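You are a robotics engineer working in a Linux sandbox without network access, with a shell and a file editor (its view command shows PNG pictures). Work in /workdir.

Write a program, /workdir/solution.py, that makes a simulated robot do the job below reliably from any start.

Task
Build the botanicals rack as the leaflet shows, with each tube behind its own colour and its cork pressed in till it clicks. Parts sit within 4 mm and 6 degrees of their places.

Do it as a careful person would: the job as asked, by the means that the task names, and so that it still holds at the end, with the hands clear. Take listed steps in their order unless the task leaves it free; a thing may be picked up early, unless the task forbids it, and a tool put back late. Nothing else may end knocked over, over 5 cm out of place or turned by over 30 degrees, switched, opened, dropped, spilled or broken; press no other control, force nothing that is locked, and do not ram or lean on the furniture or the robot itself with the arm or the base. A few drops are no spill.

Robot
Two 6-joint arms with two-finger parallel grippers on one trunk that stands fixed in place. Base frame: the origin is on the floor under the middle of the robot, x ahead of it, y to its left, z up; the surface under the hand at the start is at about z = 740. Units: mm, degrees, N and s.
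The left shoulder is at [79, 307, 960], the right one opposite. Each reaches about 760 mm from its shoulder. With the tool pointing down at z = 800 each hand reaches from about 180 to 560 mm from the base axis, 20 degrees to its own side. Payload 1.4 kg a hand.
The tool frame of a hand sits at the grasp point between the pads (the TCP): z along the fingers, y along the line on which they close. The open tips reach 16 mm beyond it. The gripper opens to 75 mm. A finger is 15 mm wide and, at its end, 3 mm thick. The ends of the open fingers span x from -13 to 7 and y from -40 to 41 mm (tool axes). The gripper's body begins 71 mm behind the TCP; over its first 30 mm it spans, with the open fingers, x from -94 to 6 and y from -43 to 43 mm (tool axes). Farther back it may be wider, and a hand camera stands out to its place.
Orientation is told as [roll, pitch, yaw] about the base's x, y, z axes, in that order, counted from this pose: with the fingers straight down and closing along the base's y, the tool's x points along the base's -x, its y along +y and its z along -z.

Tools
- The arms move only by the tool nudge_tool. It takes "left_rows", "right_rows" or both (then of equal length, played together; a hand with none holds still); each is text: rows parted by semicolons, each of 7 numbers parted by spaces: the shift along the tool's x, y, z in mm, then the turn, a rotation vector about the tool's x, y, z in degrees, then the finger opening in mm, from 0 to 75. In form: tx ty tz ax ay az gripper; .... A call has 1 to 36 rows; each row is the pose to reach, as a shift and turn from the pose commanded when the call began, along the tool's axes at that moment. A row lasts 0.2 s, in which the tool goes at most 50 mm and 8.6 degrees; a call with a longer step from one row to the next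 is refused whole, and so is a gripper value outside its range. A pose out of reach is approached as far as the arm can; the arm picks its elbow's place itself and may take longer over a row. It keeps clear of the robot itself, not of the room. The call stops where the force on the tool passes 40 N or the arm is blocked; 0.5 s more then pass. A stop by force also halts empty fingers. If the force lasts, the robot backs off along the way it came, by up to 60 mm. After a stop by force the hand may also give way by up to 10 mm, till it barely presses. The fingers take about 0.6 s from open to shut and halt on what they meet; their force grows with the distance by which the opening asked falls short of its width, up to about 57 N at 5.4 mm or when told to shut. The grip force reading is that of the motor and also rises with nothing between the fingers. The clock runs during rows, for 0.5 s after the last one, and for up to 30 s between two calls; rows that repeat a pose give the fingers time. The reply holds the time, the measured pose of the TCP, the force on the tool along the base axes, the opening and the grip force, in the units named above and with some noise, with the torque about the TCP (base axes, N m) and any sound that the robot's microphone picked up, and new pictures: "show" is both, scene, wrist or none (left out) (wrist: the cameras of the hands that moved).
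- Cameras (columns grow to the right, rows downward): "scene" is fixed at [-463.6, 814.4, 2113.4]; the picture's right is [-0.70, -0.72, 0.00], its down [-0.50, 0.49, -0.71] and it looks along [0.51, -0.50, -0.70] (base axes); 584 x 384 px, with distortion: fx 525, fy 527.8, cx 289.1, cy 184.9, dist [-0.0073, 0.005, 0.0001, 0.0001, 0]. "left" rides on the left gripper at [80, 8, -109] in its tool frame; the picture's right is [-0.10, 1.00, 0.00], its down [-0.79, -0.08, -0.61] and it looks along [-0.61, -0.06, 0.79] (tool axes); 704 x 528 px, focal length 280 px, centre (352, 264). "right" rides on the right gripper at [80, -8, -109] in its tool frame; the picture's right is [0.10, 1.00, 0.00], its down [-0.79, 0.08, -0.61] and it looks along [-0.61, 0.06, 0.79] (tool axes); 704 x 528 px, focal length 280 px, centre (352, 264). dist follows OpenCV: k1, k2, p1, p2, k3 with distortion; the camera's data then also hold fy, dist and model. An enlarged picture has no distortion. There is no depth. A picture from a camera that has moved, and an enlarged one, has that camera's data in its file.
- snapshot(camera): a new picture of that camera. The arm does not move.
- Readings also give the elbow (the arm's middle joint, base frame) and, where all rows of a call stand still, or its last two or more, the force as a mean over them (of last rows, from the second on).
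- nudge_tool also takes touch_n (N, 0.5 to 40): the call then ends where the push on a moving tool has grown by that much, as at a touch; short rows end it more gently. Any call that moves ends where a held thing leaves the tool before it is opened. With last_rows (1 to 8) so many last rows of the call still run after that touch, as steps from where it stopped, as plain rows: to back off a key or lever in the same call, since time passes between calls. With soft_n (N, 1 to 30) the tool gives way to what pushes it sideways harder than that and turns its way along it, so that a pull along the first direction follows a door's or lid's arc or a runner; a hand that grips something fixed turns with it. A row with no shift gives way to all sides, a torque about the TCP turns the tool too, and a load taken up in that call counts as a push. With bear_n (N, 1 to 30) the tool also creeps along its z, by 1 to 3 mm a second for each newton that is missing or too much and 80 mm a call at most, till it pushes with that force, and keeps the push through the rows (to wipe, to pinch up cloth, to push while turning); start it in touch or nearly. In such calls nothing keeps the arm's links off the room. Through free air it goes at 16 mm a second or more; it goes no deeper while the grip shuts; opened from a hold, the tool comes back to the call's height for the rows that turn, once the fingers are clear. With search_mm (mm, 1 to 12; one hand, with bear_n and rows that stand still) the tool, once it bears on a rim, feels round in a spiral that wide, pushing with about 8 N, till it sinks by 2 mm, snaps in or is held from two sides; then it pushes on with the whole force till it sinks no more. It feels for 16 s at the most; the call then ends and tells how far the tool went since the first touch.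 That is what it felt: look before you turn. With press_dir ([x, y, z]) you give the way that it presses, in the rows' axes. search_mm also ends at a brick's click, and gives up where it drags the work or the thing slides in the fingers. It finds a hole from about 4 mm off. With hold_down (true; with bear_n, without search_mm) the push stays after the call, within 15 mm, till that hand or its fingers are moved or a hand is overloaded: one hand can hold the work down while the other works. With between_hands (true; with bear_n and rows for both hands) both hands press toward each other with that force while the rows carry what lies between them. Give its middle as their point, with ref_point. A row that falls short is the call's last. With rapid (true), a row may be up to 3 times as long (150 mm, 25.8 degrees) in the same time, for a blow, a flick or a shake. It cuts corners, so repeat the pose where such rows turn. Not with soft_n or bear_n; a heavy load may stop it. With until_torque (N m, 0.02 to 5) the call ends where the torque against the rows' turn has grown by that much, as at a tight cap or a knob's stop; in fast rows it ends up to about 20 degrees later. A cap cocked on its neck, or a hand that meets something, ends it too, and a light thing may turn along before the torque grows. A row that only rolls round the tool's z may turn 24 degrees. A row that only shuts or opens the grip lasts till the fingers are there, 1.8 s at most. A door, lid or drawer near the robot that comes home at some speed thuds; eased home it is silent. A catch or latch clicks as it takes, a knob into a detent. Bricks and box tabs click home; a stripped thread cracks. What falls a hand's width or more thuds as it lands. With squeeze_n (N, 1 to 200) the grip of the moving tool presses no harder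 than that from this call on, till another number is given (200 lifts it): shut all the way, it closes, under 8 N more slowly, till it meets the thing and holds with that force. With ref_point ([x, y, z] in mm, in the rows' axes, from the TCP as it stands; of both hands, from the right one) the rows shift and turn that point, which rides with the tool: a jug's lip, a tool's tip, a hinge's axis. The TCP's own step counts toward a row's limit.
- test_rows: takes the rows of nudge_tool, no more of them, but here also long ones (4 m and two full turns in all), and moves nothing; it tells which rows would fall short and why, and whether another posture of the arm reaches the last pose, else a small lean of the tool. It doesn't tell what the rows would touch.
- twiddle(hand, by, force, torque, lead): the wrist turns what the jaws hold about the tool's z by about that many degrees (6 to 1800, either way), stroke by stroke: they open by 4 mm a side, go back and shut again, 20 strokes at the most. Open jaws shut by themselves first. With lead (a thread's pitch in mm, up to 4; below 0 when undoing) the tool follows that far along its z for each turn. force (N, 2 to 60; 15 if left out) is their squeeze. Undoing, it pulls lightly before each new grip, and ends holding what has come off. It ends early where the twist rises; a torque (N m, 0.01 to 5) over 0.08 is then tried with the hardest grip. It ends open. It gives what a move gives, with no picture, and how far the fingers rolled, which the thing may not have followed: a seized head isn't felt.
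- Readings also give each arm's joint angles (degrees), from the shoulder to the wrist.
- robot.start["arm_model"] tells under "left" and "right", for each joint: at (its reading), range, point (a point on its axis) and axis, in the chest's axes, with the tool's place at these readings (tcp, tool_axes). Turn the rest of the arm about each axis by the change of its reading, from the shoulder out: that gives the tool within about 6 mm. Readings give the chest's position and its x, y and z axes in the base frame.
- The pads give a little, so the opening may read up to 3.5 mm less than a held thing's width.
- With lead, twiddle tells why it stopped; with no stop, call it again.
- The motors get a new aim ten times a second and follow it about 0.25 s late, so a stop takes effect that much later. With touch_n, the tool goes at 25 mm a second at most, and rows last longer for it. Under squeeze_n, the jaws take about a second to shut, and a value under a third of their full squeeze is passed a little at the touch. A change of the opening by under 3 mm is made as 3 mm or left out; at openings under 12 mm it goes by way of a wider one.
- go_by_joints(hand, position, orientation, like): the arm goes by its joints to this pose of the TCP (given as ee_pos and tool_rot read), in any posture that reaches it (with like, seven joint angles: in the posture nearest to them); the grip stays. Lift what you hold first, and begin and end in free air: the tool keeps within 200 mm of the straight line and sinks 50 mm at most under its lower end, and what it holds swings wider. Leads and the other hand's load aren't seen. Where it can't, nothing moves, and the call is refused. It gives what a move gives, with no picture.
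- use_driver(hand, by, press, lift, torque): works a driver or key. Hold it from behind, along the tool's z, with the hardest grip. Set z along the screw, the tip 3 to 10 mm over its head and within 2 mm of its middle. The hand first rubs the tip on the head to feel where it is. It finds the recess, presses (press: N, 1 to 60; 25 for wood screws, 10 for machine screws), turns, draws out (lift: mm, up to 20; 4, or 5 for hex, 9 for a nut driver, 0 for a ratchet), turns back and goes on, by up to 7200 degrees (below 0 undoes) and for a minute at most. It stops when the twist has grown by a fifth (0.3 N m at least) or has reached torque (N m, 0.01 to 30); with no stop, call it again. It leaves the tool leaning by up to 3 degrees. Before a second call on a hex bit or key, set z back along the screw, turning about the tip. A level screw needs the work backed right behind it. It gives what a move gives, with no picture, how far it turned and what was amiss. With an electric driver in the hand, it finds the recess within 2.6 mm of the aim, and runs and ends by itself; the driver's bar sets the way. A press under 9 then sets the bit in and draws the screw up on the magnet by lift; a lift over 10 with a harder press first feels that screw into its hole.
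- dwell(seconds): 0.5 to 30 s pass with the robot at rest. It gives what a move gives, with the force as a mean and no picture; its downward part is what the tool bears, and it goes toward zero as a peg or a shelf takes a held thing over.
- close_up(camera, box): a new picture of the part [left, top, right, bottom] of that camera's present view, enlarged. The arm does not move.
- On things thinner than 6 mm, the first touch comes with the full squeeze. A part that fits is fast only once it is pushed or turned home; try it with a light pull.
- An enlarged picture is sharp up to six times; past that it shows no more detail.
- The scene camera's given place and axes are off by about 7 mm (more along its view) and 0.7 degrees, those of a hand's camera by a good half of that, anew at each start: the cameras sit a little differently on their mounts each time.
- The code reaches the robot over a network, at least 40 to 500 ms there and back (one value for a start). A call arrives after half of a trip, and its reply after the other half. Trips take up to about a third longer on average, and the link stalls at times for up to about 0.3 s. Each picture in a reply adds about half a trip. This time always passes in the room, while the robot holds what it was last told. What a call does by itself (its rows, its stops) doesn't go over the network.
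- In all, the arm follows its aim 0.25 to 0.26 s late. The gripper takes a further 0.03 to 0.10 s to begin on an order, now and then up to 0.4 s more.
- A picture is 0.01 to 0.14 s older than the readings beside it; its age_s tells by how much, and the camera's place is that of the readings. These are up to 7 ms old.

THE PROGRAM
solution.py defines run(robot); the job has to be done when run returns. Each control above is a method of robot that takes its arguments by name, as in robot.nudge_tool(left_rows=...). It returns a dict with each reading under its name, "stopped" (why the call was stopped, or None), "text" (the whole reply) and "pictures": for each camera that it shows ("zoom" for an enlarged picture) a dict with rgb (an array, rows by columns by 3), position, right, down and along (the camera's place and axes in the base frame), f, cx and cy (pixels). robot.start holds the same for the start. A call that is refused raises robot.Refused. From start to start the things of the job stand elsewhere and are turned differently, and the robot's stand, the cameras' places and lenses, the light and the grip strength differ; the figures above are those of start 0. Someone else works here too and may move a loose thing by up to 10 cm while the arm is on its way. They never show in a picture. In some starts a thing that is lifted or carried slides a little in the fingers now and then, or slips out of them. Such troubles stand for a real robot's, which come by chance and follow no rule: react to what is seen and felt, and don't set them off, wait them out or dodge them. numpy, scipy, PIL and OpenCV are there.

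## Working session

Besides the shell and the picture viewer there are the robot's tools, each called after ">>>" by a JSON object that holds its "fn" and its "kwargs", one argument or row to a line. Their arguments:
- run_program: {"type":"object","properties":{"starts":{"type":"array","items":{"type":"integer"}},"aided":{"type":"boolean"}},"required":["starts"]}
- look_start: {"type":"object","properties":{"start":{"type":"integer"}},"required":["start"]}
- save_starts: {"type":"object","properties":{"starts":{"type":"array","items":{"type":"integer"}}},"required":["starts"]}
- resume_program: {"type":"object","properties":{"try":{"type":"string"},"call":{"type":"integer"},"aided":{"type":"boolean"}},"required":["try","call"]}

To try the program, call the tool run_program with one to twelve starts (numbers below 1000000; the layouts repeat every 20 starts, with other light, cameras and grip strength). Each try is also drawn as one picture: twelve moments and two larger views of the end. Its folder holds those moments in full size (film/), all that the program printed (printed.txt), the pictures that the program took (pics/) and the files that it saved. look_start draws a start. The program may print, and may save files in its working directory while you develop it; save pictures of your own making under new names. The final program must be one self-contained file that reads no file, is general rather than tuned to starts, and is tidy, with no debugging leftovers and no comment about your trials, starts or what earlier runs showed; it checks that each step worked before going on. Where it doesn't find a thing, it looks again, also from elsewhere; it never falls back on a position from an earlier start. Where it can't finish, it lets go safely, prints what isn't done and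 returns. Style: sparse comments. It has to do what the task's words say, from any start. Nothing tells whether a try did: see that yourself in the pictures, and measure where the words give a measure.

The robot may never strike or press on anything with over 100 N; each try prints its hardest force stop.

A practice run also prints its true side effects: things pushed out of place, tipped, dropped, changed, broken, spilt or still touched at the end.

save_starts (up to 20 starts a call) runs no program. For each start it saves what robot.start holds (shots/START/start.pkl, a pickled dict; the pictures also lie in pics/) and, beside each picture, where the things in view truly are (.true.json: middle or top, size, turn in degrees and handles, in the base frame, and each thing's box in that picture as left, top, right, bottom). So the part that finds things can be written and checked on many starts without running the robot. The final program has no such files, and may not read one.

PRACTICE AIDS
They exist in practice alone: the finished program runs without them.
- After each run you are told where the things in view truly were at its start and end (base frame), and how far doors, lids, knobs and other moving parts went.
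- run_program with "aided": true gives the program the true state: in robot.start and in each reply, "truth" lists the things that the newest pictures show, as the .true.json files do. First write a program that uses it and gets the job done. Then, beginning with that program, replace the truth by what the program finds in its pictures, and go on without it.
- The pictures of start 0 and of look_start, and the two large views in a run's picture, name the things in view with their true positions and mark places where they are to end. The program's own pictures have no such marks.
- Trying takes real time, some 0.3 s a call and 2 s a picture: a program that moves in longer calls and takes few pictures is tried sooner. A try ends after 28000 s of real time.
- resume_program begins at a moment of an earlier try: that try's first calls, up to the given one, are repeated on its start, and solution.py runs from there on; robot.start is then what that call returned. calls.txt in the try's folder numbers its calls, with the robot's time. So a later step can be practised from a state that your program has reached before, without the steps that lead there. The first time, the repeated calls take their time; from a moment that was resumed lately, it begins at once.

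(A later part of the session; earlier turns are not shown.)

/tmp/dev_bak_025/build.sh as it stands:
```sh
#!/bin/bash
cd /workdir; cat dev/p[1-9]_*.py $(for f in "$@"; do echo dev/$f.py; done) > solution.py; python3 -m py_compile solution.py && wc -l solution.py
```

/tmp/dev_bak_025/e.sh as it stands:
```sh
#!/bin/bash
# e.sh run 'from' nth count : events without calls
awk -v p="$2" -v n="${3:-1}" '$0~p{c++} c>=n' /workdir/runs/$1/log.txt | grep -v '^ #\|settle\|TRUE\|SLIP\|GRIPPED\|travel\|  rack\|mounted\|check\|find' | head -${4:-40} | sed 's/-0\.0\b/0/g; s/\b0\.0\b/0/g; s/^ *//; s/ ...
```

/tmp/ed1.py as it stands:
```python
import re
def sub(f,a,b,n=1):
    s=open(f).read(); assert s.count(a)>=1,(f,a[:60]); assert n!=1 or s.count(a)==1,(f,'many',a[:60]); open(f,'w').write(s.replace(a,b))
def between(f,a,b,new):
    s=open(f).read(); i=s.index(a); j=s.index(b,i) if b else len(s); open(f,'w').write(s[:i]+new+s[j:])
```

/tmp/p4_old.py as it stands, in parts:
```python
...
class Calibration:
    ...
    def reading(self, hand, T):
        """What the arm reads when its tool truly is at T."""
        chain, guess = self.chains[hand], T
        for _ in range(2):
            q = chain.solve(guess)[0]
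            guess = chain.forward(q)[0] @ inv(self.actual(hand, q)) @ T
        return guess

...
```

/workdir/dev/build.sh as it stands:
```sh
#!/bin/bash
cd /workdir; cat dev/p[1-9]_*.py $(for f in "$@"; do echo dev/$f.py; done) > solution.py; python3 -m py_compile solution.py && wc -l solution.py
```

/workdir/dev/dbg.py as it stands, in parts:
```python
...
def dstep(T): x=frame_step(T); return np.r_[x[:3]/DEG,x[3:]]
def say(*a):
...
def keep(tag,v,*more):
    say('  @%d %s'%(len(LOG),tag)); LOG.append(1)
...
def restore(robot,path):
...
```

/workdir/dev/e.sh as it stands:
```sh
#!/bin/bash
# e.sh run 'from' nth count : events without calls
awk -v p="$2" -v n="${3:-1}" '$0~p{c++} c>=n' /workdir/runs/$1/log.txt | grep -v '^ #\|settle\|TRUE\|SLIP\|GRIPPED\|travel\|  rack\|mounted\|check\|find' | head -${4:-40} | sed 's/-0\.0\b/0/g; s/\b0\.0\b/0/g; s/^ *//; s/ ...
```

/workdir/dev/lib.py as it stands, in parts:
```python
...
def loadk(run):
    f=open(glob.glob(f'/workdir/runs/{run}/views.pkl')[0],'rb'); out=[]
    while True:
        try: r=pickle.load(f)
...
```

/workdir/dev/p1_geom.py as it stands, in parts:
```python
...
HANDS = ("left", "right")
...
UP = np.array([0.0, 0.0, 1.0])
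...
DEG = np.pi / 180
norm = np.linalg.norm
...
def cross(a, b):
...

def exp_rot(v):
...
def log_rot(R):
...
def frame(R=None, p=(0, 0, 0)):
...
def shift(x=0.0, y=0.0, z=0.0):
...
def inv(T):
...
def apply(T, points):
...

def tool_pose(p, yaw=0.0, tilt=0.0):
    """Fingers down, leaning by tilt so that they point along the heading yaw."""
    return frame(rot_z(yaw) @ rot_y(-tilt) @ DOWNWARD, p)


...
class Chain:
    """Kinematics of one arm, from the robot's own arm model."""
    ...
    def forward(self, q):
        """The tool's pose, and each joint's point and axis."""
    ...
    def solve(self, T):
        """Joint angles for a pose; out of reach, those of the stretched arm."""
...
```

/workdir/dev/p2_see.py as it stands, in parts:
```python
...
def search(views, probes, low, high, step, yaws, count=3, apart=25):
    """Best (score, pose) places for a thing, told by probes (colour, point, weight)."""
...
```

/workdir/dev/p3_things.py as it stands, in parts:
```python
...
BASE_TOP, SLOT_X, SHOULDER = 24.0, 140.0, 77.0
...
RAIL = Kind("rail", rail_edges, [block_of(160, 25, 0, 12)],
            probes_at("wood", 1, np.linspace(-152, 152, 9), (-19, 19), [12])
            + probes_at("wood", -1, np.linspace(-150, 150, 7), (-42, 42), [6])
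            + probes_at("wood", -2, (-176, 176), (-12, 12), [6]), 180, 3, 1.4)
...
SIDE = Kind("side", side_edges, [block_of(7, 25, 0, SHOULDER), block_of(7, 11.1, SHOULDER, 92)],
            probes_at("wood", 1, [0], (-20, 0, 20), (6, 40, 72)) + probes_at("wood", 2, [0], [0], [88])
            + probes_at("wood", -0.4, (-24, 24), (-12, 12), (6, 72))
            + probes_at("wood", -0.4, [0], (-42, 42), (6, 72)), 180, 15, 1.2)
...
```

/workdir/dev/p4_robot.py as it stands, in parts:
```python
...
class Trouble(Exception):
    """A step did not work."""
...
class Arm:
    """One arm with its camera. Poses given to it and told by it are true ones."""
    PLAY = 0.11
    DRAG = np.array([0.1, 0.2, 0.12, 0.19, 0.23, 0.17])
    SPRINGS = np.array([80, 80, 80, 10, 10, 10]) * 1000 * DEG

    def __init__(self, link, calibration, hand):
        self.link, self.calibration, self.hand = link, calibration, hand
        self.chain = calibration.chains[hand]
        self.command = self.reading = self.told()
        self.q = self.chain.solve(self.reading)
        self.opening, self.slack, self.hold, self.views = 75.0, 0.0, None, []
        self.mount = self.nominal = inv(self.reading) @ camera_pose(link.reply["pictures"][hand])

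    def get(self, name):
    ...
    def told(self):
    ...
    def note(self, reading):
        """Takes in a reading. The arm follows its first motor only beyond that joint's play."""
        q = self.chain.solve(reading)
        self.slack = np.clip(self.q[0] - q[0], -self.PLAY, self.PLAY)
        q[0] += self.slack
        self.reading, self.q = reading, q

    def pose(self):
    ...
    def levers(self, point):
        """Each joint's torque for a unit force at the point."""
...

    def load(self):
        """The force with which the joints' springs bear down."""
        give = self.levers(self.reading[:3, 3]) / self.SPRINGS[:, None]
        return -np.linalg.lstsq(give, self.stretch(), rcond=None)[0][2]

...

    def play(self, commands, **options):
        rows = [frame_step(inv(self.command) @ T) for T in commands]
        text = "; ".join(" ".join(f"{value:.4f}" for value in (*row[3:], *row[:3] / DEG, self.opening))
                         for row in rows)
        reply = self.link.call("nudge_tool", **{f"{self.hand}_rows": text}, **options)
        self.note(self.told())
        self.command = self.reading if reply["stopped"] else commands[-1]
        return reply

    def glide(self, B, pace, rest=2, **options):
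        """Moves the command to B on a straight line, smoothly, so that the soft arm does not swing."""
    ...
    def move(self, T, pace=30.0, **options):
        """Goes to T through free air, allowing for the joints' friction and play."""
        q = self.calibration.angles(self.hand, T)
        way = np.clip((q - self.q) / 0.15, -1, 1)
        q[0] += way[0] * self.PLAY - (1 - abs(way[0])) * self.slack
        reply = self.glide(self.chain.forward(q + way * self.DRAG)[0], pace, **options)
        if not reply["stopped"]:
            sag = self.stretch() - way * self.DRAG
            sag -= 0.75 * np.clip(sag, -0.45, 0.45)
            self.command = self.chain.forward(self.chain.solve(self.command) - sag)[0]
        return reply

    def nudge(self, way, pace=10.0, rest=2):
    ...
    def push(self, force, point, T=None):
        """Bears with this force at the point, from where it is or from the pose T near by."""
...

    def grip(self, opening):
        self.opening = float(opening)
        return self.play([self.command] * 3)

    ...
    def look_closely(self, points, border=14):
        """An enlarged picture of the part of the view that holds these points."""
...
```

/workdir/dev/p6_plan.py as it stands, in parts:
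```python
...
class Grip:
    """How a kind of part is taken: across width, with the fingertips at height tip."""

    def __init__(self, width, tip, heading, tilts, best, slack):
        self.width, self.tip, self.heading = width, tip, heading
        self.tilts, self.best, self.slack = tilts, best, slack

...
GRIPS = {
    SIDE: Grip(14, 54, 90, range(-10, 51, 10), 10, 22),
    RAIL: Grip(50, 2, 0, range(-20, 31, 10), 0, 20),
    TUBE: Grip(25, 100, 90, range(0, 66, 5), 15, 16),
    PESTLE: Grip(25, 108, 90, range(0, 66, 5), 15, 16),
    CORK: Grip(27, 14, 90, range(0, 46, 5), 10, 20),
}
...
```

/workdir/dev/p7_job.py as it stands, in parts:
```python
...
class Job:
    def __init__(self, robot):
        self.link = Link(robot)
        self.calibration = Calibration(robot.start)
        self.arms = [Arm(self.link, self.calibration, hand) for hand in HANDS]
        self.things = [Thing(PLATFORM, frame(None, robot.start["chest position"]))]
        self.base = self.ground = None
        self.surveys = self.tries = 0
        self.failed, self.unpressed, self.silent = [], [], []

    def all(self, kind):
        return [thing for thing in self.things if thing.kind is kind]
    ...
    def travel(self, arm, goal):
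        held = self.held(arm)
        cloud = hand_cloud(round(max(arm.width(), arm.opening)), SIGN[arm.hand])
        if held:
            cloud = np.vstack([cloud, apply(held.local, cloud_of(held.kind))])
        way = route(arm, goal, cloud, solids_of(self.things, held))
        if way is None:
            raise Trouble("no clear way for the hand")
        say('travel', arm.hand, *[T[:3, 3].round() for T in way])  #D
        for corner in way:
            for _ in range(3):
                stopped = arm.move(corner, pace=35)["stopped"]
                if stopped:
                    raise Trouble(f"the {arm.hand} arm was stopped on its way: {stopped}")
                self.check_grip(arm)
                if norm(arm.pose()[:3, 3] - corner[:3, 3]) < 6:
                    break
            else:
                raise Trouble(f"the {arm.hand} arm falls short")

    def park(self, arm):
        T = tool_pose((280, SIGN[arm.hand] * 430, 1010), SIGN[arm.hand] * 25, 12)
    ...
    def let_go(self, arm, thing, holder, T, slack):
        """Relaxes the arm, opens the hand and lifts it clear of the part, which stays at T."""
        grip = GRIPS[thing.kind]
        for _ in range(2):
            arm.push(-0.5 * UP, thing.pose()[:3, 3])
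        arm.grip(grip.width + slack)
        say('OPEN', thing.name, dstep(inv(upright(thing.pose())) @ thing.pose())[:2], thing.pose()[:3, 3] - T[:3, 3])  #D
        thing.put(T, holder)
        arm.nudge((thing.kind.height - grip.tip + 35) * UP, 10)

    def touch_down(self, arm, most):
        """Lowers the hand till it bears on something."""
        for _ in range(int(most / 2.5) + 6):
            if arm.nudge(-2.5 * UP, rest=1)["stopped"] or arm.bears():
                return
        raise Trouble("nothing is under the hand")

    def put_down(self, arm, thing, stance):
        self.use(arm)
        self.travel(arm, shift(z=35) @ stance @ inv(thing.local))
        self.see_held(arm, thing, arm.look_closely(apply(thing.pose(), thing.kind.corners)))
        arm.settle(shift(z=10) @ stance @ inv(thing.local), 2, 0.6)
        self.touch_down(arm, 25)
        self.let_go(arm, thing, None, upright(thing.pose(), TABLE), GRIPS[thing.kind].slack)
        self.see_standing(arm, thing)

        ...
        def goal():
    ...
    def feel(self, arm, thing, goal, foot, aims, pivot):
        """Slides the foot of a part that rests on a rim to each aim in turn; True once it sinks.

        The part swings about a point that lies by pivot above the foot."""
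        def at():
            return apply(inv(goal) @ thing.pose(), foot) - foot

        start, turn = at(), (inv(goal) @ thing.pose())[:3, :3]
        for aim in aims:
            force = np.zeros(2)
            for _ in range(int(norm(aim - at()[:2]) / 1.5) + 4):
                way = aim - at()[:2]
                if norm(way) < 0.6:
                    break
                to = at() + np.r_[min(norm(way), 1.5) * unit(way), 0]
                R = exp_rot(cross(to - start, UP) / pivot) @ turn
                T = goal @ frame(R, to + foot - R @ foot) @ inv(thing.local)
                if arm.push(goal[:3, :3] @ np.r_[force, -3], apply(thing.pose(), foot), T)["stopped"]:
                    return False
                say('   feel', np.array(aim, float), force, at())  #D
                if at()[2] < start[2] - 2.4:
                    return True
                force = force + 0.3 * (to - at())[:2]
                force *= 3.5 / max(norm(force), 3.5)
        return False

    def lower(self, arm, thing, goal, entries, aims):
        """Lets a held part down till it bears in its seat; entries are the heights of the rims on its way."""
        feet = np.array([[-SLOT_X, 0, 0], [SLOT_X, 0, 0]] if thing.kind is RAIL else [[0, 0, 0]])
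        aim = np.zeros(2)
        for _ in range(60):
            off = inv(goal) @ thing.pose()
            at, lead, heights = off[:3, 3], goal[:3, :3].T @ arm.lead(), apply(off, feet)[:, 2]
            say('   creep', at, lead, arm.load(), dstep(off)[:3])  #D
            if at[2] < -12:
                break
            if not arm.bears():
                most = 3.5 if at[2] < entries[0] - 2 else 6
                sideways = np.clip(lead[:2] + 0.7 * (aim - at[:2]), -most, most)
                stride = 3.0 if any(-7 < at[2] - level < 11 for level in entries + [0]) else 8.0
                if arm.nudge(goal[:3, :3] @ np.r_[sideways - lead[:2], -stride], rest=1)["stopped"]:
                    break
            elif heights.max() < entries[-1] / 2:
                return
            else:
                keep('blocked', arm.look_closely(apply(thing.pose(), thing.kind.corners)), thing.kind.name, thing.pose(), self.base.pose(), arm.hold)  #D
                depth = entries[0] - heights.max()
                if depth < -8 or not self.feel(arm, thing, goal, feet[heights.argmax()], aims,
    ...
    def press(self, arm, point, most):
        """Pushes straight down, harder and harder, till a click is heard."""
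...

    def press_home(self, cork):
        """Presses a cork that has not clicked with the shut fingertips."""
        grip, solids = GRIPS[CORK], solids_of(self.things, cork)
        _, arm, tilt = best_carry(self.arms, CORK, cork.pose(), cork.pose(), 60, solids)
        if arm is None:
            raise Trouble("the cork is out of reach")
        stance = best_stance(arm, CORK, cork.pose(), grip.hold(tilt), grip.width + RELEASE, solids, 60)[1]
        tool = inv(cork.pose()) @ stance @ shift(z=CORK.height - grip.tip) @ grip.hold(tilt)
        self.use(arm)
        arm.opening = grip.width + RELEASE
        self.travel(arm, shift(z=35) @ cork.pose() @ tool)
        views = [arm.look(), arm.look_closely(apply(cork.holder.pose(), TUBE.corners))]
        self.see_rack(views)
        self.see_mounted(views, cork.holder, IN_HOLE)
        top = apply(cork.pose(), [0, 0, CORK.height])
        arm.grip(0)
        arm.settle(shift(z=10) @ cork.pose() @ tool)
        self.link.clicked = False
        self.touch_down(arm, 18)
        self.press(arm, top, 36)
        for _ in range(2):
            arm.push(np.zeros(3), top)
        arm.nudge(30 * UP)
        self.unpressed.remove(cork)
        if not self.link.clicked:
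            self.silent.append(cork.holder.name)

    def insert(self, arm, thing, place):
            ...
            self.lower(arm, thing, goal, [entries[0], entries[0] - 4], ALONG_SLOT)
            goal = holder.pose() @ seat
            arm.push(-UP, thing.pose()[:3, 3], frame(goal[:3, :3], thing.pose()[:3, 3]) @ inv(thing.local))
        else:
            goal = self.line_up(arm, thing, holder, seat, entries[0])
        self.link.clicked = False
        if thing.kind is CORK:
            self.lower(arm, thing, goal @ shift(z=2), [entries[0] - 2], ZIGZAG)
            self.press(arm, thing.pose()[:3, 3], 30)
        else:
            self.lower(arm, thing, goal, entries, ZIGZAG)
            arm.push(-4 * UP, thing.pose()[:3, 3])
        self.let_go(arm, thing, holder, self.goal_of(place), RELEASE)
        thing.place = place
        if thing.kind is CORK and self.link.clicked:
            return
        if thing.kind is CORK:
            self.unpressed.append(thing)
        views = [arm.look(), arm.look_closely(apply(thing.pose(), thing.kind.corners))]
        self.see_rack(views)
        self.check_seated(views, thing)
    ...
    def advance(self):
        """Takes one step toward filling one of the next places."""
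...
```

```bash
cd /workdir; sed -n 129,176p dev/p1_geom.py; sed -n 60,100p dev/lib.py; grep -B1 -m3 'press 8' runs/026_start102/log.txt
```

```text
class Chain:
    """Kinematics of one arm, from the robot's own arm model."""
    JOINTS = [0, 1, 3, 4, 5, 6]

    def __init__(self, start, hand):
        model = start["arm_model"][hand]
        chest = frame(np.array(start["chest axes"]).T, start["chest position"])
        self.at = np.array(model["at"])[self.JOINTS]
        self.range = np.array(model["range"])[self.JOINTS]
        self.points = P = apply(chest, np.array(model["point"])[self.JOINTS])
        self.axes = A = unit(np.array(model["axis"])[self.JOINTS] @ chest[:3, :3].T)
        self.home = frame(orthonormal(chest[:3, :3] @ np.array(model["tool_axes"]).T),
                          apply(chest, model["tcp"]))
        self.wrist = P[5] + A[5] * (A[5] @ (P[4] - P[5]))

    def forward(self, q):
        """The tool's pose, and each joint's point and axis."""
        T, points, axes = np.eye(4), [], []
        for point, axis, turn in zip(self.points, self.axes, (q - self.at) * DEG):
            points.append(apply(T, point))
            axes.append(T[:3, :3] @ axis)
            T = T @ screw(point, axis, turn)
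        return T @ self.home, np.array(points), np.array(axes)

    def solve(self, T):
        """Joint angles for a pose; out of reach, those of the stretched arm."""
        P, A, M = self.points, self.axes, T @ inv(self.home)
        swing = angle_about(A[0], self.wrist - P[0], apply(M, self.wrist) - P[0])
        M = screw(P[0], A[0], -swing) @ M
        pitch = angle_about(A[1], A[5], M[:3, :3] @ A[5])
        R = exp_rot(A[1] * pitch)
        upper, fore = P[2] - P[1], P[3] - P[2]
        span = apply(M, self.wrist) - R @ (self.wrist - P[3]) - P[1]
        cos = (span @ span - upper @ upper - fore @ fore) / (2 * norm(upper) * norm(fore))
        bent = angle_about(A[1], upper, fore)
        elbow = np.sign(bent) * np.arccos(np.clip(cos, -1, 1)) - bent
        shoulder = angle_about(A[1], upper + exp_rot(A[1] * elbow) @ fore, span)
        R = R.T @ M[:3, :3]
        lean = angle_about(A[4], A[5], R @ A[5])
        roll = angle_about(A[5], A[4], exp_rot(-A[4] * lean) @ R @ A[4])
        turns = [swing, shoulder, elbow, pitch - shoulder - elbow, lean, roll]
        q = self.at + np.degrees(turns)
        q[[3, 5]] = wrap(q[[3, 5]])
        return q

    def room(self, q):
        """Degrees left to the nearest limit, keeping off the stretched elbow and the folded wrist."""
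        return (np.minimum(q - self.range[:, 0], self.range[:, 1] - q) - [0, 0, 28, 0, 25, 0]).min()
    if not plain and len(v.more)>1:
        overlay(v,v.more[1],KINDS[v.more[0]].edges,im)
        if len(v.more)>2: overlay(v,v.more[2],base_edges,im,(0,255,0))
    return im
def offline(path):
    src=open('/workdir/dev/dbg.py').read(); g=globals(); g.update(_pk=pickle,_n=[0],_K=KINDS)
    exec(src[src.index('def restore'):src.index('_run=run')],g)
    class R: start={}
    return restore(R,path)
def teleport(arm,T):
    arm.q=arm.calibration.angles(arm.hand,T); arm.reading=arm.command=arm.chain.forward(arm.q)[0]
 #565 l 6 [14.6 -0.4 5.3 0.2 2.7 -0.1 0.0]  -> [434.6 -75.9 901.2] F [-0.1 0.5 6.6] w 25.50  
   press 8 [-0.1 0.5 6.6] 2.37 False
--
 #629 l 6 [12.7 -0.2 5.5 0.0 2.5 -0.0 0.0]  -> [448.2 -37.6 900.6] F [0.1 -0.1 7.3] w 25.60  
   press 8 [0.1 -0.1 7.3] 2.09 False
--
 #676 l 6 [8.1 0.2 6.8 0.1 1.8 0.1 0.0]  -> [463.5 1.0 898.7] F [0.6 -0.5 7.0] w 25.60  
   press 8 [0.6 -0.5 7.0] 1.92 False
```

```bash
cd /workdir; cat > /tmp/t80.py <<'E'
import sys; sys.path.insert(0,'/workdir/dev')
exec(open('/workdir/dev/lib.py').read())
from scipy.optimize import least_squares
ev=[]
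for d in sorted(glob.glob('runs/02[56]_*')):
    run=d.split('/')[1]; K=loadk(run); st=pickle.load(open(sorted(glob.glob(d+'/ck*.pkl'))[0],'rb'))[0]
    ch={h:Chain(st,h) for h in HANDS}; last=None; cur=None; L=open(d+'/log.txt').read().split('\n')
    for i,l in enumerate(L):
        m=re.match(r'  @(\d+)',l)
        if m: last=int(m[1])
        m=re.match(r' +press (\d+) ',l)
        if m:
            j=i-1
            while not L[j].startswith(' #'): j-=1
            c=re.search(r'-> \[(.*?)\] F \[(.*?)\] w (\S+)',L[j]); p=np.array(c[1].split(),float); F=np.array(c[2].split(),float)
            if m[1]=='6': cur=dict(run=run,hand=K[last][1],q=K[last][5],ch=ch[K[last][1]],P=[],F=[],f=[],w=float(c[3])); ev.append(cur)
            if 'True' not in l: cur['P'].append(p); cur['F'].append(F); cur['f'].append(int(m[1]))
ev=[e for e in ev if len(e['f'])>=4]
pickle.dump([{k:v for k,v in e.items() if k!='ch'}|{'fw':e['ch'].forward(e['q'])} for e in ev],open('/tmp/press.pkl','wb'))
rows=[]
for e in ev:
    T,pts,ax=e['ch'].forward(e['q']); J=np.cross(ax,T[:3,3]-pts)
    f=np.array(e['f'][1:],float); P=np.array(e['P'][1:]); A=np.c_[f,np.ones(len(f))]
    sl=np.linalg.lstsq(A,P,rcond=None)[0][0]; e['J']=J; e['sl']=sl
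    e['B']=(J*(J@[0,0,-1])[:,None]).T/1e3   # mm per N for 1 rad/Nm
def res(c): return np.concatenate([e['sl']-e['B']@c for e in ev])
r=least_squares(res,np.full(6,.003),loss='soft_l1',f_scale=.05); print(len(ev),1/r.x,np.median(abs(res(r.x).reshape(-1,3)),0))
r2=least_squares(lambda c:res(np.repeat(c,3)),np.full(2,.003),loss='soft_l1',f_scale=.05); print(1/r2.x,np.median(abs(res(np.repeat(r2.x,3)).reshape(-1,3)),0))
for e in ev[::3]: print(e['run'][-3:],e['hand'][0],e['w'],len(e['f']),e['sl'],e['B']@np.repeat(r2.x,3))
E
python3 /tmp/t80.py
```

```text
70 [  333.33   716.39 -1538.08    59.9     14.38     4.59] [0.07 0.09 0.05]
[1137.45   92.92] [0.08 0.1  0.04]
102 l 25.5 7 [-0.32  0.03 -0.46] [-0.21  0.22 -0.41]
103 r 25.5 4 [-0.1  0.1 -0.2] [-0.11 -0.01 -0.17]
107 l 25.5 6 [ 0.17  0.17 -0.28] [-0.1   0.15 -0.29]
108 l 25.5 6 [-0.38  0.29 -0.51] [-0.27  0.26 -0.58]
112 l 26.0 7 [-0.03  0.26 -0.19] [-0.16  0.15 -0.3 ]
112 l 26.0 7 [ 0.03  0.01 -0.05] [-0.07  0.04 -0.21]
113 l 25.5 7 [-0.24  0.35 -0.38] [-0.25  0.21 -0.46]
113 l 25.5 5 [ 0.01  0.14 -0.18] [-0.14  0.08 -0.28]
102 l 25.6 7 [-0.09 -0.09 -0.36] [-0.15  0.12 -0.3 ]
103 r 25.5 5 [-0.06  0.2  -0.2 ] [-0.1  -0.01 -0.17]
103 l 25.9 5 [-0.12  0.16 -0.5 ] [-0.21  0.25 -0.43]
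105 l 25.5 4 [ 0.03  0.27 -0.3 ] [-0.17  0.12 -0.3 ]
105 l 25.5 6 [-0.31 -0.06 -0.37] [-0.3   0.12 -0.33]
106 l 25.2 7 [-0.35  0.13 -0.38] [-0.22  0.15 -0.38]
107 l 25.5 7 [-0.13  0.36 -0.32] [-0.1   0.15 -0.29]
107 l 25.5 7 [ 0.07  0.15 -0.19] [-0.04  0.04 -0.19]
108 r 25.5 7 [-0.41 -0.43 -0.6 ] [-0.3  -0.25 -0.54]
108 l 26.0 8 [-0.09  0.17 -0.3 ] [-0.16  0.12 -0.31]
109 l 25.7 4 [-0.22  0.02 -0.37] [-0.23  0.16 -0.37]
110 l 26.0 5 [-0.21  0.3  -0.54] [-0.25  0.25 -0.54]
110 l 25.8 5 [ 0.07  0.04 -0.35] [-0.16  0.12 -0.29]
114 l 25.3 6 [-0.2  -0.04 -0.22] [-0.14  0.11 -0.29]
114 l 25.5 7 [-0.26 -0.15 -0.15] [-0.07  0.02 -0.21]
115 l 25.8 11 [-0.56  0.26 -0.79] [-0.28  0.21 -0.5 ]
```

```bash
cd /workdir; ls dev; tail -n 12 dev/res*.py 2>/dev/null | head -40; grep CK runs/026_start115/log.txt | sed -n '10,14p'; grep -A1 CK runs/026_start109/log.txt | grep -B1 'PLAN white'; grep -A1 CK runs/026_start111/log.txt | grep -B1 PLAN | tr '\n' '|'; head -3 runs/026_start109/calls.txt
```

```text
build.sh
dbg.py
e.sh
e1.py
e2.py
e3.py
e4.py
explib.py
fing.pkl
fing2.pkl
fingfit.py
kdata.pkl
kin.py
l.sh
lib.py
mont.py
off.py
old_p7.py
p1_geom.py
p2_see.py
p3_things.py
p4_robot.py
p5_scene.py
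p6_plan.py
p7_job.py
v.py
w.py
x10.py
x11.py
x12.py
x13.py
x14.py
x5.py
x6.py
x7.py
x8.py
x9.py
CK 420 False t 682.50 cpu 30.30
CK 477 False t 770.70 cpu 33.06
CK 526 False t 859.60 cpu 42.18
CK 553 False t 916.20 cpu 43.02
CK 605 True t 1018.50 cpu 60.46
CK 725 False t 1241.30 cpu 47.86
PLAN white left 60 19.07
CK 27 False t 43.10 cpu 7.61|PLAN side right 40 14.78|--|CK 217 False t 377.10 cpu 23.96|PLAN side left 10 24.09|--|CK 254 False t 435.80 cpu 31.69|PLAN side right 30 20.14|1 2.5 s nudge_tool
2 5.8 s nudge_tool
3 8.3 s nudge_tool
```

```bash
cd /workdir; cp -r dev /tmp/dev_bak_026; cat > /tmp/e80.py <<'E'
exec(open('/tmp/ed1.py').read())
f='/workdir/dev/p4_robot.py'
sub(f,'''    SPRINGS = np.array([80, 80, 80, 10, 10, 10]) * 1000 * DEG
''','''    SPRINGS = np.array([80, 80, 80, 10, 10, 10]) * 1000 * DEG
    FLEX = np.array([0.07, 0.07, 0.07, 0.11, 0.11, 0.11])
''')
sub(f,'''        """Takes in a reading. The arm follows its first motor only beyond that joint's play."""
        q = self.chain.solve(reading)
''','''        """Takes in a reading. The arm bends under load, and follows its first motor only beyond that joint's play."""
        q = self.chain.solve(reading)
        q -= self.FLEX * (self.chain.solve(self.command) - q)
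''')
between(f,'    def load(self):','    def play(','')
sub(f,'''        self.note(self.told())
        self.command = self.reading if reply["stopped"] else commands[-1]
''','''        self.command = self.told() if reply["stopped"] else commands[-1]
        self.note(self.told())
''')
sub(f,'''            self.command = self.chain.forward(self.chain.solve(self.command) - sag)[0]
''','''            self.command = self.chain.forward(self.chain.solve(self.command) - sag)[0]
            self.note(self.reading)
''')
sub(f,'''    def grip(self, opening):''','''    def descend(self, step, point):
        """Shifts the command by a step that goes down; False once the point bears on something.

        A hand that stays behind is pressed straight down, since a further shift would also push it sideways."""
        height = self.pose()[2, 3]
        stopped = self.glide(step @ self.command, 10, 1)["stopped"]
        while not stopped and self.lead()[2] < -3.5 and height - self.pose()[2, 3] < 1.2:
            if self.lead()[2] < -6.5:
                return False
            give = self.levers(point)[:, 2] / self.SPRINGS
            give *= 2.5 / (give @ self.levers(self.reading[:3, 3])[:, 2] * DEG)
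            stopped = self.glide(self.chain.forward(self.chain.solve(self.command) - give)[0], 10, 1)["stopped"]
            say('   lean', self.lead(), height - self.pose()[2, 3])  #D
        return not stopped

    def grip(self, opening):''')
f='/workdir/dev/p1_geom.py'
sub(f,'''def tool_pose(''','''def capped(v, most):
    return v * most / max(norm(v), most)


def tool_pose(''')
f='/workdir/dev/p7_job.py'
between(f,'    def touch_down(','    def put_down(','''    def touch_down(self, arm, point, most):
        """Lowers the hand till it bears on something under the point."""
        for _ in range(int(most / 2.5) + 3):
            if not arm.descend(shift(z=-2.5), point):
                return
        raise Trouble("nothing is under the hand")

''')
sub(f,'self.touch_down(arm, 25)','self.touch_down(arm, stance[:3, 3], 25)')
between(f,'        start, turn = at(), (inv(goal)','    def press_home(','''        start, turn = at(), (inv(goal) @ thing.pose())[:3, :3]
        for aim in aims:
            force = np.zeros(2)
            for attempt in range(int(norm(aim - at()[:2]) / 1.5) + 4):
                way = aim - at()[:2]
                if norm(way) < 0.6 and attempt:
                    break
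                to = at() + np.r_[capped(way, 1.5), 0]
                R = exp_rot(cross(to - start, UP) / pivot) @ turn
                T = goal @ frame(R, to + foot - R @ foot) @ inv(thing.local)
                if arm.push(goal[:3, :3] @ np.r_[force, -2.7], apply(thing.pose(), foot), T)["stopped"]:
                    return False
                say('   feel', np.array(aim, float), force, at())  #D
                if at()[2] < start[2] - 2.2:
                    return True
                force = capped(force + 0.4 * (to - at())[:2], 5 if thing.kind is SIDE else 3.5)
        return False

    def lower(self, arm, thing, goal, entries, aims):
        """Lets a held part down till it bears in its seat; entries are the heights of the rims on its way."""
        feet = np.array([[-SLOT_X, 0, 0], [SLOT_X, 0, 0]] if thing.kind is RAIL else [[0, 0, 0]])
        aim, at = np.zeros(2), apply(inv(goal), thing.pose()[:3, 3])
        for _ in range(60):
            off, lead = inv(goal) @ thing.pose(), goal[:3, :3].T @ arm.lead()
            say('   creep', at, lead, dstep(off)[:3])  #D
            most = 3.5 if at[2] < entries[0] - 2 else 6
            sideways = np.clip(0.7 * (aim - at[:2]), np.minimum(-most - lead[:2], 0), np.maximum(most - lead[:2], 0))
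            stride = 3.0 if any(-7 < at[2] - level < 11 for level in entries + [0]) else 8.0
            turn = exp_rot(-0.4 * log_rot(off[:3, :3]) * (at[2] > entries[-1] + 3))
            step = goal @ frame(turn, at + np.r_[sideways, -stride]) @ shift(*-at) @ inv(goal)
            free = arm.descend(step, thing.pose()[:3, 3])
            at, heights = apply(inv(goal), thing.pose()[:3, 3]), apply(inv(goal) @ thing.pose(), feet)[:, 2]
            if at[2] < -12:
                break
            if free:
                continue
            if heights.max() < entries[-1] / 2:
                return
            keep('blocked', arm.look_closely(apply(thing.pose(), thing.kind.corners)), thing.kind.name, thing.pose(), self.base.pose(), arm.hold)  #D
            depth = entries[0] - heights.max()
            if depth < -8 or not self.feel(arm, thing, goal, feet[heights.argmax()], aims,
                                           depth - 6 if depth > 40 else np.inf):
                break
            arm.push(-UP, thing.pose()[:3, 3])
            at = apply(inv(goal), thing.pose()[:3, 3])
            aim = at[:2]
            say('CAUGHT', thing.name, at)  #D
        arm.push(np.zeros(3), thing.pose()[:3, 3])
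        arm.nudge((entries[0] - at[2] + 15) * UP)
        raise Trouble(f"the {thing.name} does not go in")

    def press(self, arm, T, point):
        """Pushes down on the point, harder and harder, till a click is heard; the hand keeps over its pose T."""
        height, force = arm.pose()[2, 3], np.zeros(2)
        for down in range(6, 35, 2):
            drift = (arm.pose() - T)[:3, 3]
            if self.link.clicked or height - arm.pose()[2, 3] > 9 or norm(drift[:2]) > 8:
                break
            force = capped(force - 0.15 * drift[:2], 2.5)
            if arm.push(np.r_[force, -down], point, shift(z=drift[2]) @ T)["stopped"]:
                break
            say('   press', down, force, (arm.pose() - T)[:2, 3], height - arm.pose()[2, 3], self.link.clicked)  #D

''')
sub(f,'''        self.touch_down(arm, 18)
        self.press(arm, top, 36)
''','''        self.touch_down(arm, top, 18)
        self.press(arm, cork.pose() @ tool, top)
''')
sub(f,'self.press(arm, thing.pose()[:3, 3], 30)','self.press(arm, goal @ inv(thing.local), thing.pose()[:3, 3])')
E
python3 /tmp/e80.py; grep -n "bears\|\.load(" dev/p*.py; sed -n 20,36p dev/p1_geom.py; sed -n 95,112p dev/p1_geom.py
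cat > dev/x20.py <<'E'

import glob as _g
def run(robot):
    t=robot.start['time']
    for p in _g.glob('/workdir/runs/026_start1*/ck*.pkl'):
        r=_pk.load(open(p,'rb'))[1]
        if abs(r['time']-t)<0.6 and abs(np.array(r['left_ee_pos'])-robot.start['left_ee_pos']).max()<2 and abs(np.array(r['right_ee_pos'])-robot.start['right_ee_pos']).max()<2: break
    else: print('no ck',t); return
    job=restore(robot,p); print(p)
    for k in range(STEPS):
        try: job.advance()
        except Trouble as e: print('T',e); break
STEPS=1
E
grep -l restore dev/x*.py | head; cat dev/x14.py | head -20
```

```text
dev/p4_robot.py:200:        """Shifts the command by a step that goes down; False once the point bears on something.
dev/p7_job.py:344:        """Lowers the hand till it bears on something under the point."""
dev/p7_job.py:438:        """Lets a held part down till it bears in its seat; entries are the heights of the rims on its way."""

# ---------------------------------------------------------------- geometry

def cross(a, b):
    return np.array([a[1] * b[2] - a[2] * b[1], a[2] * b[0] - a[0] * b[2], a[0] * b[1] - a[1] * b[0]])


def exp_rot(v):
    return cv2.Rodrigues(np.asarray(v, float).reshape(3, 1))[0]


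def log_rot(R):
    return Rotation.from_matrix(R).as_rotvec()


def rot_y(degrees):
    return exp_rot([0, degrees * DEG, 0])
def unit(v):
    return v / (norm(v, axis=-1, keepdims=True) + 1e-12)


def capped(v, most):
    return v * most / max(norm(v), most)


def tool_pose(p, yaw=0.0, tilt=0.0):
    """Fingers down, leaning by tilt so that they point along the heading yaw."""
    return frame(rot_z(yaw) @ rot_y(-tilt) @ DOWNWARD, p)


def between(A, B, t):
    turn = log_rot(A[:3, :3].T @ B[:3, :3])
    return frame(A[:3, :3] @ exp_rot(turn * t), A[:3, 3] + t * (B[:3, 3] - A[:3, 3]))


dev/x10.py
dev/x20.py
def run(robot):
    job=Job(robot); arm=job.arms[0]; job.park(job.arms[1]); job.park(arm); ch=arm.chain; first=True
    for z,tilt,bearing in ((950,20,-60),(950,20,0),(800,0,0),(800,20,-60),(880,10,-60),(880,40,-60),(1000,40,-30),(800,45,-30),(880,0,-30)):
        d=rot_z(bearing)@[1,0,0]; at=lambda r:tool_pose(np.r_[(ch.points[0]+d*r)[:2],z],bearing,tilt)
        def ok(r):
            x=frame_step(inv(arm.command)@at(r)); t=robot.test_rows(left_rows=' '.join('%.3f'%v for v in np.r_[x[3:],x[:3]/DEG,75]))['text']; return t
        good=ok(380)
        if first: say('>',good); first=False
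        lo,hi=380,760
        for _ in range(8):
            m=(lo+hi)/2; t=ok(m)
            if 'short' in t and 'no row' not in t.lower(): hi=m; bad=t
            else: lo=m
        say('>',z,tilt,bearing,lo,ch.solve(at(lo))[0],ch.solve(at(lo))[1],bad[:200].replace('\n',' '))
```

```bash
cd /workdir; head -8 dev/x10.py; dev/build.sh dbg x20; sed -n '724,726p' runs/026_start109/calls.txt
```

```text
def run(robot):
    job=restore(robot,'/workdir/runs/013_start3/ck192.pkl'); L,R=job.arms
    named=lambda n:[t for t in job.things if t.name==n][0]
    for n in ('yellow','white'):
        t=named(n); home=t.local.copy(); holder=t.holder
        _,arm,tilt=job.plan([t],t.pose(),60); job.pick(R,t,15)
        keep('own0',R.look_closely(apply(t.pose(),t.kind.corners)),t.kind.name,t.pose(),job.base.pose(),R.hold)
        job.travel(R,tool_pose((300,-260,1020),0,15))
2022 solution.py
724 1238.8 s nudge_tool
725 1241.3 s nudge_tool
726 1245.1 s nudge_tool
```

>>> {"fn": "resume_program", "kwargs": {
  "try": "026_start109",
  "call": 725,
  "aided": true
}}

```text
start 109: the program ran to its end; ended at 1271 s after 16 calls; force stops 0; side effects: spice pestle is still touched; picture: runs/027_start109/film.png
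truly, at the start (base frame, mm): slate rack base middle [500.0, 30.0, 752.0], turned 74.0 degrees; rack side middle [380.0, 263.0, 786.0], turned -58.0 degrees; rack side middle [393.0, 314.0, 786.0], turned -77.0 degrees; holed rail middle [335.0, -46.0, 746.0], turned -89.0 degrees; juniper tube middle [491.0, -270.0, 807.0], turned -114.0 degrees; coriander tube middle [459.0, -195.0, 807.0], turned -114.0 degrees; pink pepper tube middle [468.0, -320.0, 807.0], turned -114.0 degrees; lemon peel tube middle [413.0, -295.0, 807.0], turned -114.0 degrees; cardamom tube middle [436.0, -245.0, 807.0], turned -114.0 degrees; pestle middle [513.0, -219.0, 813.0], turned -114.0 degrees; cork middle [377.0, 187.0, 753.0], turned 12.0 degrees; cork middle [459.0, 259.0, 753.0], turned -91.0 degrees; cork middle [504.0, 401.0, 753.0], turned -98.0 degrees; cork middle [607.0, 273.0, 753.0], turned -91.0 degrees; cork middle [560.0, 362.0, 753.0], turned -59.0 degrees; curing dish middle [372.0, -735.0, 758.0], turned -90.0 degrees
truly, at the end (base frame, mm): slate rack base middle [500.0, 30.0, 752.0], turned 74.0 degrees; rack side middle [462.0, -105.0, 796.0], turned -106.0 degrees; rack side middle [538.0, 165.0, 796.0], turned -106.0 degrees; holed rail middle [499.0, 31.0, 832.0], turned -106.0 degrees; juniper tube middle [473.0, -71.0, 812.0], turned -89.0 degrees; coriander tube middle [484.0, -31.0, 813.0], turned -100.0 degrees; pink pepper tube middle [495.0, 9.0, 812.0], turned -75.0 degrees; lemon peel tube middle [506.0, 50.0, 812.0], turned -127.0 degrees; cardamom tube middle [518.0, 91.0, 812.0], turned -35.0 degrees; pestle middle [507.0, -211.0, 873.0], turned -115.0 degrees; cork middle [506.0, 50.0, 876.0], turned 5.0 degrees; cork middle [518.0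, 91.0, 876.0], turned -106.0 degrees; cork middle [495.0, 9.0, 876.0], turned -143.0 degrees; cork middle [483.0, -31.0, 876.0], turned -127.0 degrees; cork middle [473.0, -71.0, 876.0], turned -117.0 degrees; filling block middle [458.0, -251.0, 758.0], turned -110.0 degrees
/workdir/runs/026_start109/ck725.pkl
T the left arm falls short
```

```bash
cd /workdir; tail -22 runs/027_start109/log.txt | cut -c1-170; grep -A32 'PLAN white' runs/026_start109/log.txt | grep -A8 'grasp miss' | cut -c1-170
```

```text
 #733 l 6 [6.4 0.2 3.5 0.1 0.1 -0.3 41.0]  -> [500.5 -217.6 874.6] F [-0.1 0.1 -0.2] w 40.60  
   settle [0.4 0.2 -3.8] 0.28
 #734 l 6 [2.3 0.4 1.3 0.0 0.0 0.0 41.0]  -> [500.3 -217.3 869.5] F [0.1 1.9 0.2] w 40.60  
   settle [0.6 -0.2 1.5] 0.35
 #735 l 6 [-1.2 0.1 -0.1 0.0 0.0 0.0 41.0]  -> [500.3 -217.4 869.6] F [-0.2 0.2 -0.3] w 40.60  
   settle [0.5 -0.2 1.4] 0.25
 #736 l 6 [-1.1 0.0 -0.2 0.0 0.0 0.0 41.0]  -> [501.0 -217.7 870.7] F [-0.4 0.4 -0.1] w 40.60  
   settle [-0.1 0.2 0.4] 0.26
 #737 l 3 [0.0 0.0 0.0 0.0 0.0 0.0 0.0]  -> [501.1 -218.1 871.1] F [-1.0 -0.4 0.4] w 24.20  
grasp miss [-0.4 -0.1 0.6] 24.20
   TRUE pestle [508.0 -214.0 824.0] -114.00 [755.0, 894.0]
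   TRUE filling block [459.0 -253.0 758.0] -112.00 [740.0, 776.0]
   GRIPPED white [-2.9 7.3 -0.4] z 824.69 w 24.20
 #738 l 9 [-35.2 -1.8 -18.9 0.0 0.0 0.0 0.0]  -> [498.1 -213.6 883.6] F [-0.7 0.0 -2.5] w 24.20  
travel left [490.0 -207.0 931.0] [551.0 -77.0 1020.0] [501.0 138.0 1051.0] [501.0 138.0 991.0]
   TRUE pestle [504.0 -209.0 870.0] -115.00 [800.0, 940.0]
   TRUE filling block [458.0 -251.0 758.0] -110.00 [740.0, 776.0]
 #739 l 6 [-28.5 1.0 -21.9 -0.3 2.9 0.9 0.0]  -> [494.7 -209.1 928.6] F [-0.8 1.1 -2.2] w 24.20  
   TRUE pestle [508.0 -213.0 875.0] -115.00 [806.0, 944.0]
 #740 l 6 [-7.6 -1.8 -0.8 -0.0 -1.5 -0.6 0.0]  -> [496.8 -212.7 933.8] F [0.0 -0.3 -1.5] w 24.20  
   TRUE pestle [507.0 -211.0 873.0] -115.00 [804.0, 942.0]
 #741 l 6 [-2.3 -0.7 -1.7 0.1 -0.2 -0.0 0.0]  -> [495.7 -212.1 931.8] F [-0.1 0.6 -1.0] w 24.20  
grasp miss [0.3 -0.1 0.4] 24.20
   TRUE pestle [508.0 -213.0 826.0] -114.00 [756.0, 895.0]
   TRUE filling block [459.0 -253.0 758.0] -111.00 [740.0, 776.0]
   GRIPPED white [-3.7 6.6 -0.7] z 827.00 w 24.20
 #737 l 8 [-35.2 -1.6 -18.9 0.0 0.0 0.0 0.0]  -> [497.8 -213.8 885.4] F [-0.9 0.2 -2.0] w 24.20  
travel left [490.0 -208.0 915.0] [551.0 -77.0 1020.0] [500.0 138.0 1051.0] [500.0 138.0 991.0]
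   TRUE pestle [504.0 -209.0 853.0] -115.00 [783.0, 922.0]
   TRUE filling block [457.0 -251.0 758.0] -110.00 [740.0, 776.0]
 #738 l 6 [-13.2 0.8 -13.4 -0.5 2.8 0.7 0.0]  -> [495.1 -209.9 911.4] F [0.7 -0.4 -0.5] w 24.20  
```

```bash
cd /workdir; cat > /tmp/t81.py <<'E'
import re,glob,numpy as np,collections
D=collections.defaultdict(list)
for f in glob.glob('runs/026_*/log.txt'):
    k=None; on=False
    for l in open(f):
        m=re.match(r'(PLAN|RELAY) (\w+)',l)
        if m: k=m[2] if m[2] in('side','rail','cork','white') else 'tube'; on=False
        if l.startswith('grasp miss'): on=True
        if 'creep' in l or 'OPEN' in l or 'TROUBLE' in l: on=False
        c=re.search(r'F \[(.*?)\]',l)
        if c and l.startswith(' #'): D[k if on else 'x'].append(float(c[1].split()[2])) if on or 'w 75' in l or 'w 74' in l else None
for k,v in D.items(): print(k,len(v),np.mean(v).round(2),np.std(v).round(2))
E
python3 /tmp/t81.py
```

```text
x 614 -0.24 0.7
side 187 -0.16 1.11
rail 74 -1.07 0.65
tube 350 -0.61 0.85
cork 310 -0.23 0.69
white 70 -1.52 0.84
```

```bash
cd /workdir; cat > /tmp/e81.py <<'E'
exec(open('/tmp/ed1.py').read())
f='/workdir/dev/p7_job.py'
sub(f,'''            else:
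                raise Trouble(f"the {arm.hand} arm falls short")
''','''            if norm(arm.pose()[:3, 3] - corner[:3, 3]) > 14:
                raise Trouble(f"the {arm.hand} arm falls short")
''')
sub(f,'''        self.tries = 0
        arm.nudge(40 * UP)
''','''        self.tries = 0
        arm.shoulder(grip.weight, thing.pose()[:3, 3])
        arm.nudge(40 * UP)
''')
sub(f,'''        for _ in range(2):
            arm.push(-0.5 * UP, thing.pose()[:3, 3])
        arm.grip(grip.width + slack)
''','''        arm.push(-0.5 * UP, thing.pose()[:3, 3])
        arm.shoulder(-grip.weight, thing.pose()[:3, 3])
        arm.grip(grip.width + slack)
''')
f='/workdir/dev/p4_robot.py'
sub(f,'''    def descend(self,''','''    def shoulder(self, weight, point):
        """Takes over a weight from what it rests on, or hands it back."""
        self.push(weight * UP, point)
        self.command = self.reading

    def descend(self,''')
f='/workdir/dev/p6_plan.py'
sub(f,'''tilts, best, slack):
        self.width, self.tip, self.heading = width, tip, heading
''','''tilts, best, slack, weight):
        self.width, self.tip, self.heading, self.weight = width, tip, heading, weight
''')
sub(f,'10, 22),','10, 22, 0.2),'); sub(f,'10), 0, 20),','10), 0, 20, 0.8),'); sub(f,'Grip(25, 100, 90, range(0, 66, 5), 15, 16),','Grip(25, 100, 90, range(0, 66, 5), 15, 16, 0.4),')
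sub(f,'Grip(25, 108, 90, range(0, 66, 5), 15, 16),','Grip(25, 108, 90, range(0, 66, 5), 15, 16, 1.3),'); sub(f,'5), 10, 20),','5), 10, 20, 0),')
E
python3 /tmp/e81.py; dev/build.sh dbg x20
```

```text
2028 solution.py
```

>>> {"fn": "resume_program", "kwargs": {
  "try": "026_start109",
  "call": 725,
  "aided": true
}}

```text
start 109: the program ran to its end; ended at 1331 s after 54 calls; force stops 0; side effects: none; picture: runs/028_start109/film.png
truly, at the start (base frame, mm): slate rack base middle [500.0, 30.0, 752.0], turned 74.0 degrees; rack side middle [380.0, 263.0, 786.0], turned -58.0 degrees; rack side middle [393.0, 314.0, 786.0], turned -77.0 degrees; holed rail middle [335.0, -46.0, 746.0], turned -89.0 degrees; juniper tube middle [491.0, -270.0, 807.0], turned -114.0 degrees; coriander tube middle [459.0, -195.0, 807.0], turned -114.0 degrees; pink pepper tube middle [468.0, -320.0, 807.0], turned -114.0 degrees; lemon peel tube middle [413.0, -295.0, 807.0], turned -114.0 degrees; cardamom tube middle [436.0, -245.0, 807.0], turned -114.0 degrees; pestle middle [513.0, -219.0, 813.0], turned -114.0 degrees; cork middle [377.0, 187.0, 753.0], turned 12.0 degrees; cork middle [459.0, 259.0, 753.0], turned -91.0 degrees; cork middle [504.0, 401.0, 753.0], turned -98.0 degrees; cork middle [607.0, 273.0, 753.0], turned -91.0 degrees; cork middle [560.0, 362.0, 753.0], turned -59.0 degrees; curing dish middle [372.0, -735.0, 758.0], turned -90.0 degrees
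truly, at the end (base frame, mm): slate rack base middle [500.0, 30.0, 752.0], turned 74.0 degrees; rack side middle [462.0, -105.0, 796.0], turned -106.0 degrees; rack side middle [538.0, 165.0, 796.0], turned -106.0 degrees; holed rail middle [500.0, 31.0, 832.0], turned -106.0 degrees; juniper tube middle [473.0, -71.0, 812.0], turned -89.0 degrees; coriander tube middle [484.0, -31.0, 812.0], turned -99.0 degrees; pink pepper tube middle [495.0, 9.0, 812.0], turned -75.0 degrees; lemon peel tube middle [506.0, 50.0, 812.0], turned -127.0 degrees; cardamom tube middle [518.0, 91.0, 812.0], turned -35.0 degrees; pestle middle [530.0, 131.0, 819.0], turned -95.0 degrees; cork middle [506.0, 50.0, 876.0], turned 5.0 degrees; cork middle [518.0, 91.0, 876.0], turned -106.0 degrees; cork middle [495.0, 9.0, 876.0], turned -143.0 degrees; cork middle [484.0, -31.0, 876.0], turned -127.0 degrees; cork middle [473.0, -71.0, 876.0], turned -117.0 degrees; leaflet middle [733.0, -15.0, 873.0], turned -87.0 degrees
/workdir/runs/026_start109/ck725.pkl
```

```bash
cd /workdir; r=$(ls runs | tail -1); grep -A9 'grasp miss' runs/$r/log.txt | cut -c1-120; dev/e.sh $r 'at 9' 1 50 70
```

```text
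grasp miss [0.6 0.5 0.2] 24.20
   GRIPPED white [-4.0 5.8 1.2] z 812.70 w 24.20
 #736 l 7 [-16.5 -2.7 -3.3 0.4 -2.4 -0.4 0.0]  -> [501.9 -219.1 870.7] F [-0.6 0.9 -0.6] w 24.20  
   TRUE pestle [512.0 -218.0 841.0] -115.00 [772.0, 910.0]
 #737 l 8 [-35.4 -1.4 -18.7 0.0 0.0 0.0 0.0]  -> [499.8 -217.5 898.6] F [-1.1 0.0 -1.9] w 24.20  
travel left [493.0 -211.0 967.0] [500.0 138.0 1070.0] [500.0 138.0 990.0]
   TRUE pestle [509.0 -214.0 918.0] -115.00 [849.0, 987.0]
 #738 l 6 [-60.2 0.2 -35.2 -0.1 1.0 0.3 0.0]  -> [498.7 -212.2 974.9] F [-1.1 0.5 -1.8] w 24.20  
   TRUE pestle [520.0 132.0 1016.0] -95.00 [947.0, 1085.0]
   SLIP white [-0.2 8.3 0.2] z 1015.54 w 24.20
at 9 [0.6 -0.6 -0.3 0.5 -0.3 97.8]|c [0.5 -0.3 97.8] [-0.7 -0.8 -1.8] [0.6 -0.6 -0.3]|c [-1.0 0.4 95.2] [0.7 -0.8 -2.1] [0.6 -0.5 -0.2]|c [-2.3 0.9 92.8] [0.5 -0.9 -2.6] [0.6 -0.2 0.2]|c [-0.9 0.1 89.3] [1.0 -1.2 -2.2] [0.1 -0.3 0.1]|c [0 -0.4 85.5] [0.5 -1.1 -1.5] [-0.1 0 0.1]|c [0.4 0.2 83.0] [0.1 -1.0 -1.9] [0.1 0 0]|c [0.2 0 80.3] [0.3 -1.1 -2.2] [0 0 0]|c [0.3 0.9 72.7] [0 -1.9 -2.6] [0 0 0]|c [0.4 0.6 63.7] [0.9 -2.3 -1.7] [0 0 0]|c [-0.2 0.3 57.0] [-0.4 -1.9 -2.9] [0.2 0 0.2]|c [0.4 0.2 49.3] [-0.8 -2.0 -3.2] [0.1 0 0.1]|c [0.5 1.2 40.4] [-1.1 -3.0 -2.4] [0.1 0 0.1]|c [0.4 0.2 32.2] [-1.3 -2.7 -2.2] [0 0.2 -0.2]|c [0.7 0.4 24.3] [-0.7 -3.6 -2.4] [-0.3 0.1 -0.4]|c [0.4 -0.5 21.2] [-1.7 -3.5 -2.4] [-0.5 0.2 -0.4]|c [-0.3 0.4 18.5] [-1.5 -3.6 -2.6] [-0.1 0.2 -0.2]|c [0.2 0.2 14.6] [-1.5 -3.8 -1.8] [-0.2 0.2 -0.3]|c [-0.2 1.3 12.7] [-1.7 -4.6 -2.9] [-0.1 0.2 -0.2]|c [0.9 0.5 7.9] [-1.6 -3.8 -1.2] [-0.1 -0.1 -0.2]|c [0.8 0.7 5.9] [-2.0 -3.8 -2.1] [0 -0.1 -0.1]|c [0.2 1.7 2.1] [-2.9 -4.6 -1.4] [0 0 0.1]|c [0.5 2.3 0.6] [-2.3 -4.8 -2.7] [0.2 -0.1 -0.1]|lean [-5.6 4.1 -7.8] 0.03|OPEN white [0.8 -0.1] [3.9 -2.2 -0.2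]|SEATED white 0.51 0.43 0.38 0.45 82 [1.3 -0.1 0 0.3 -0.4 0.5]|@5 seated|
```

```bash
cd /workdir; cat > /tmp/e82.py <<'E'
exec(open('/tmp/ed1.py').read())
f='/workdir/dev/p7_job.py'
sub(f,'(at[2] > entries[-1] + 3))','(entries[-1] + 12 < at[2] < entries[0] - 3))')
sub(f,'''            arm.push(-4 * UP, thing.pose()[:3, 3])
''','''            arm.push(-4 * UP, goal[:3, 3], shift(z=(thing.pose() - goal)[2, 3]) @ goal @ inv(thing.local))
''')
sub('/workdir/dev/p6_plan.py','16, 1.3)','16, 1.7)')
E
python3 /tmp/e82.py; dev/build.sh dbg x20
```

```text
2028 solution.py
```

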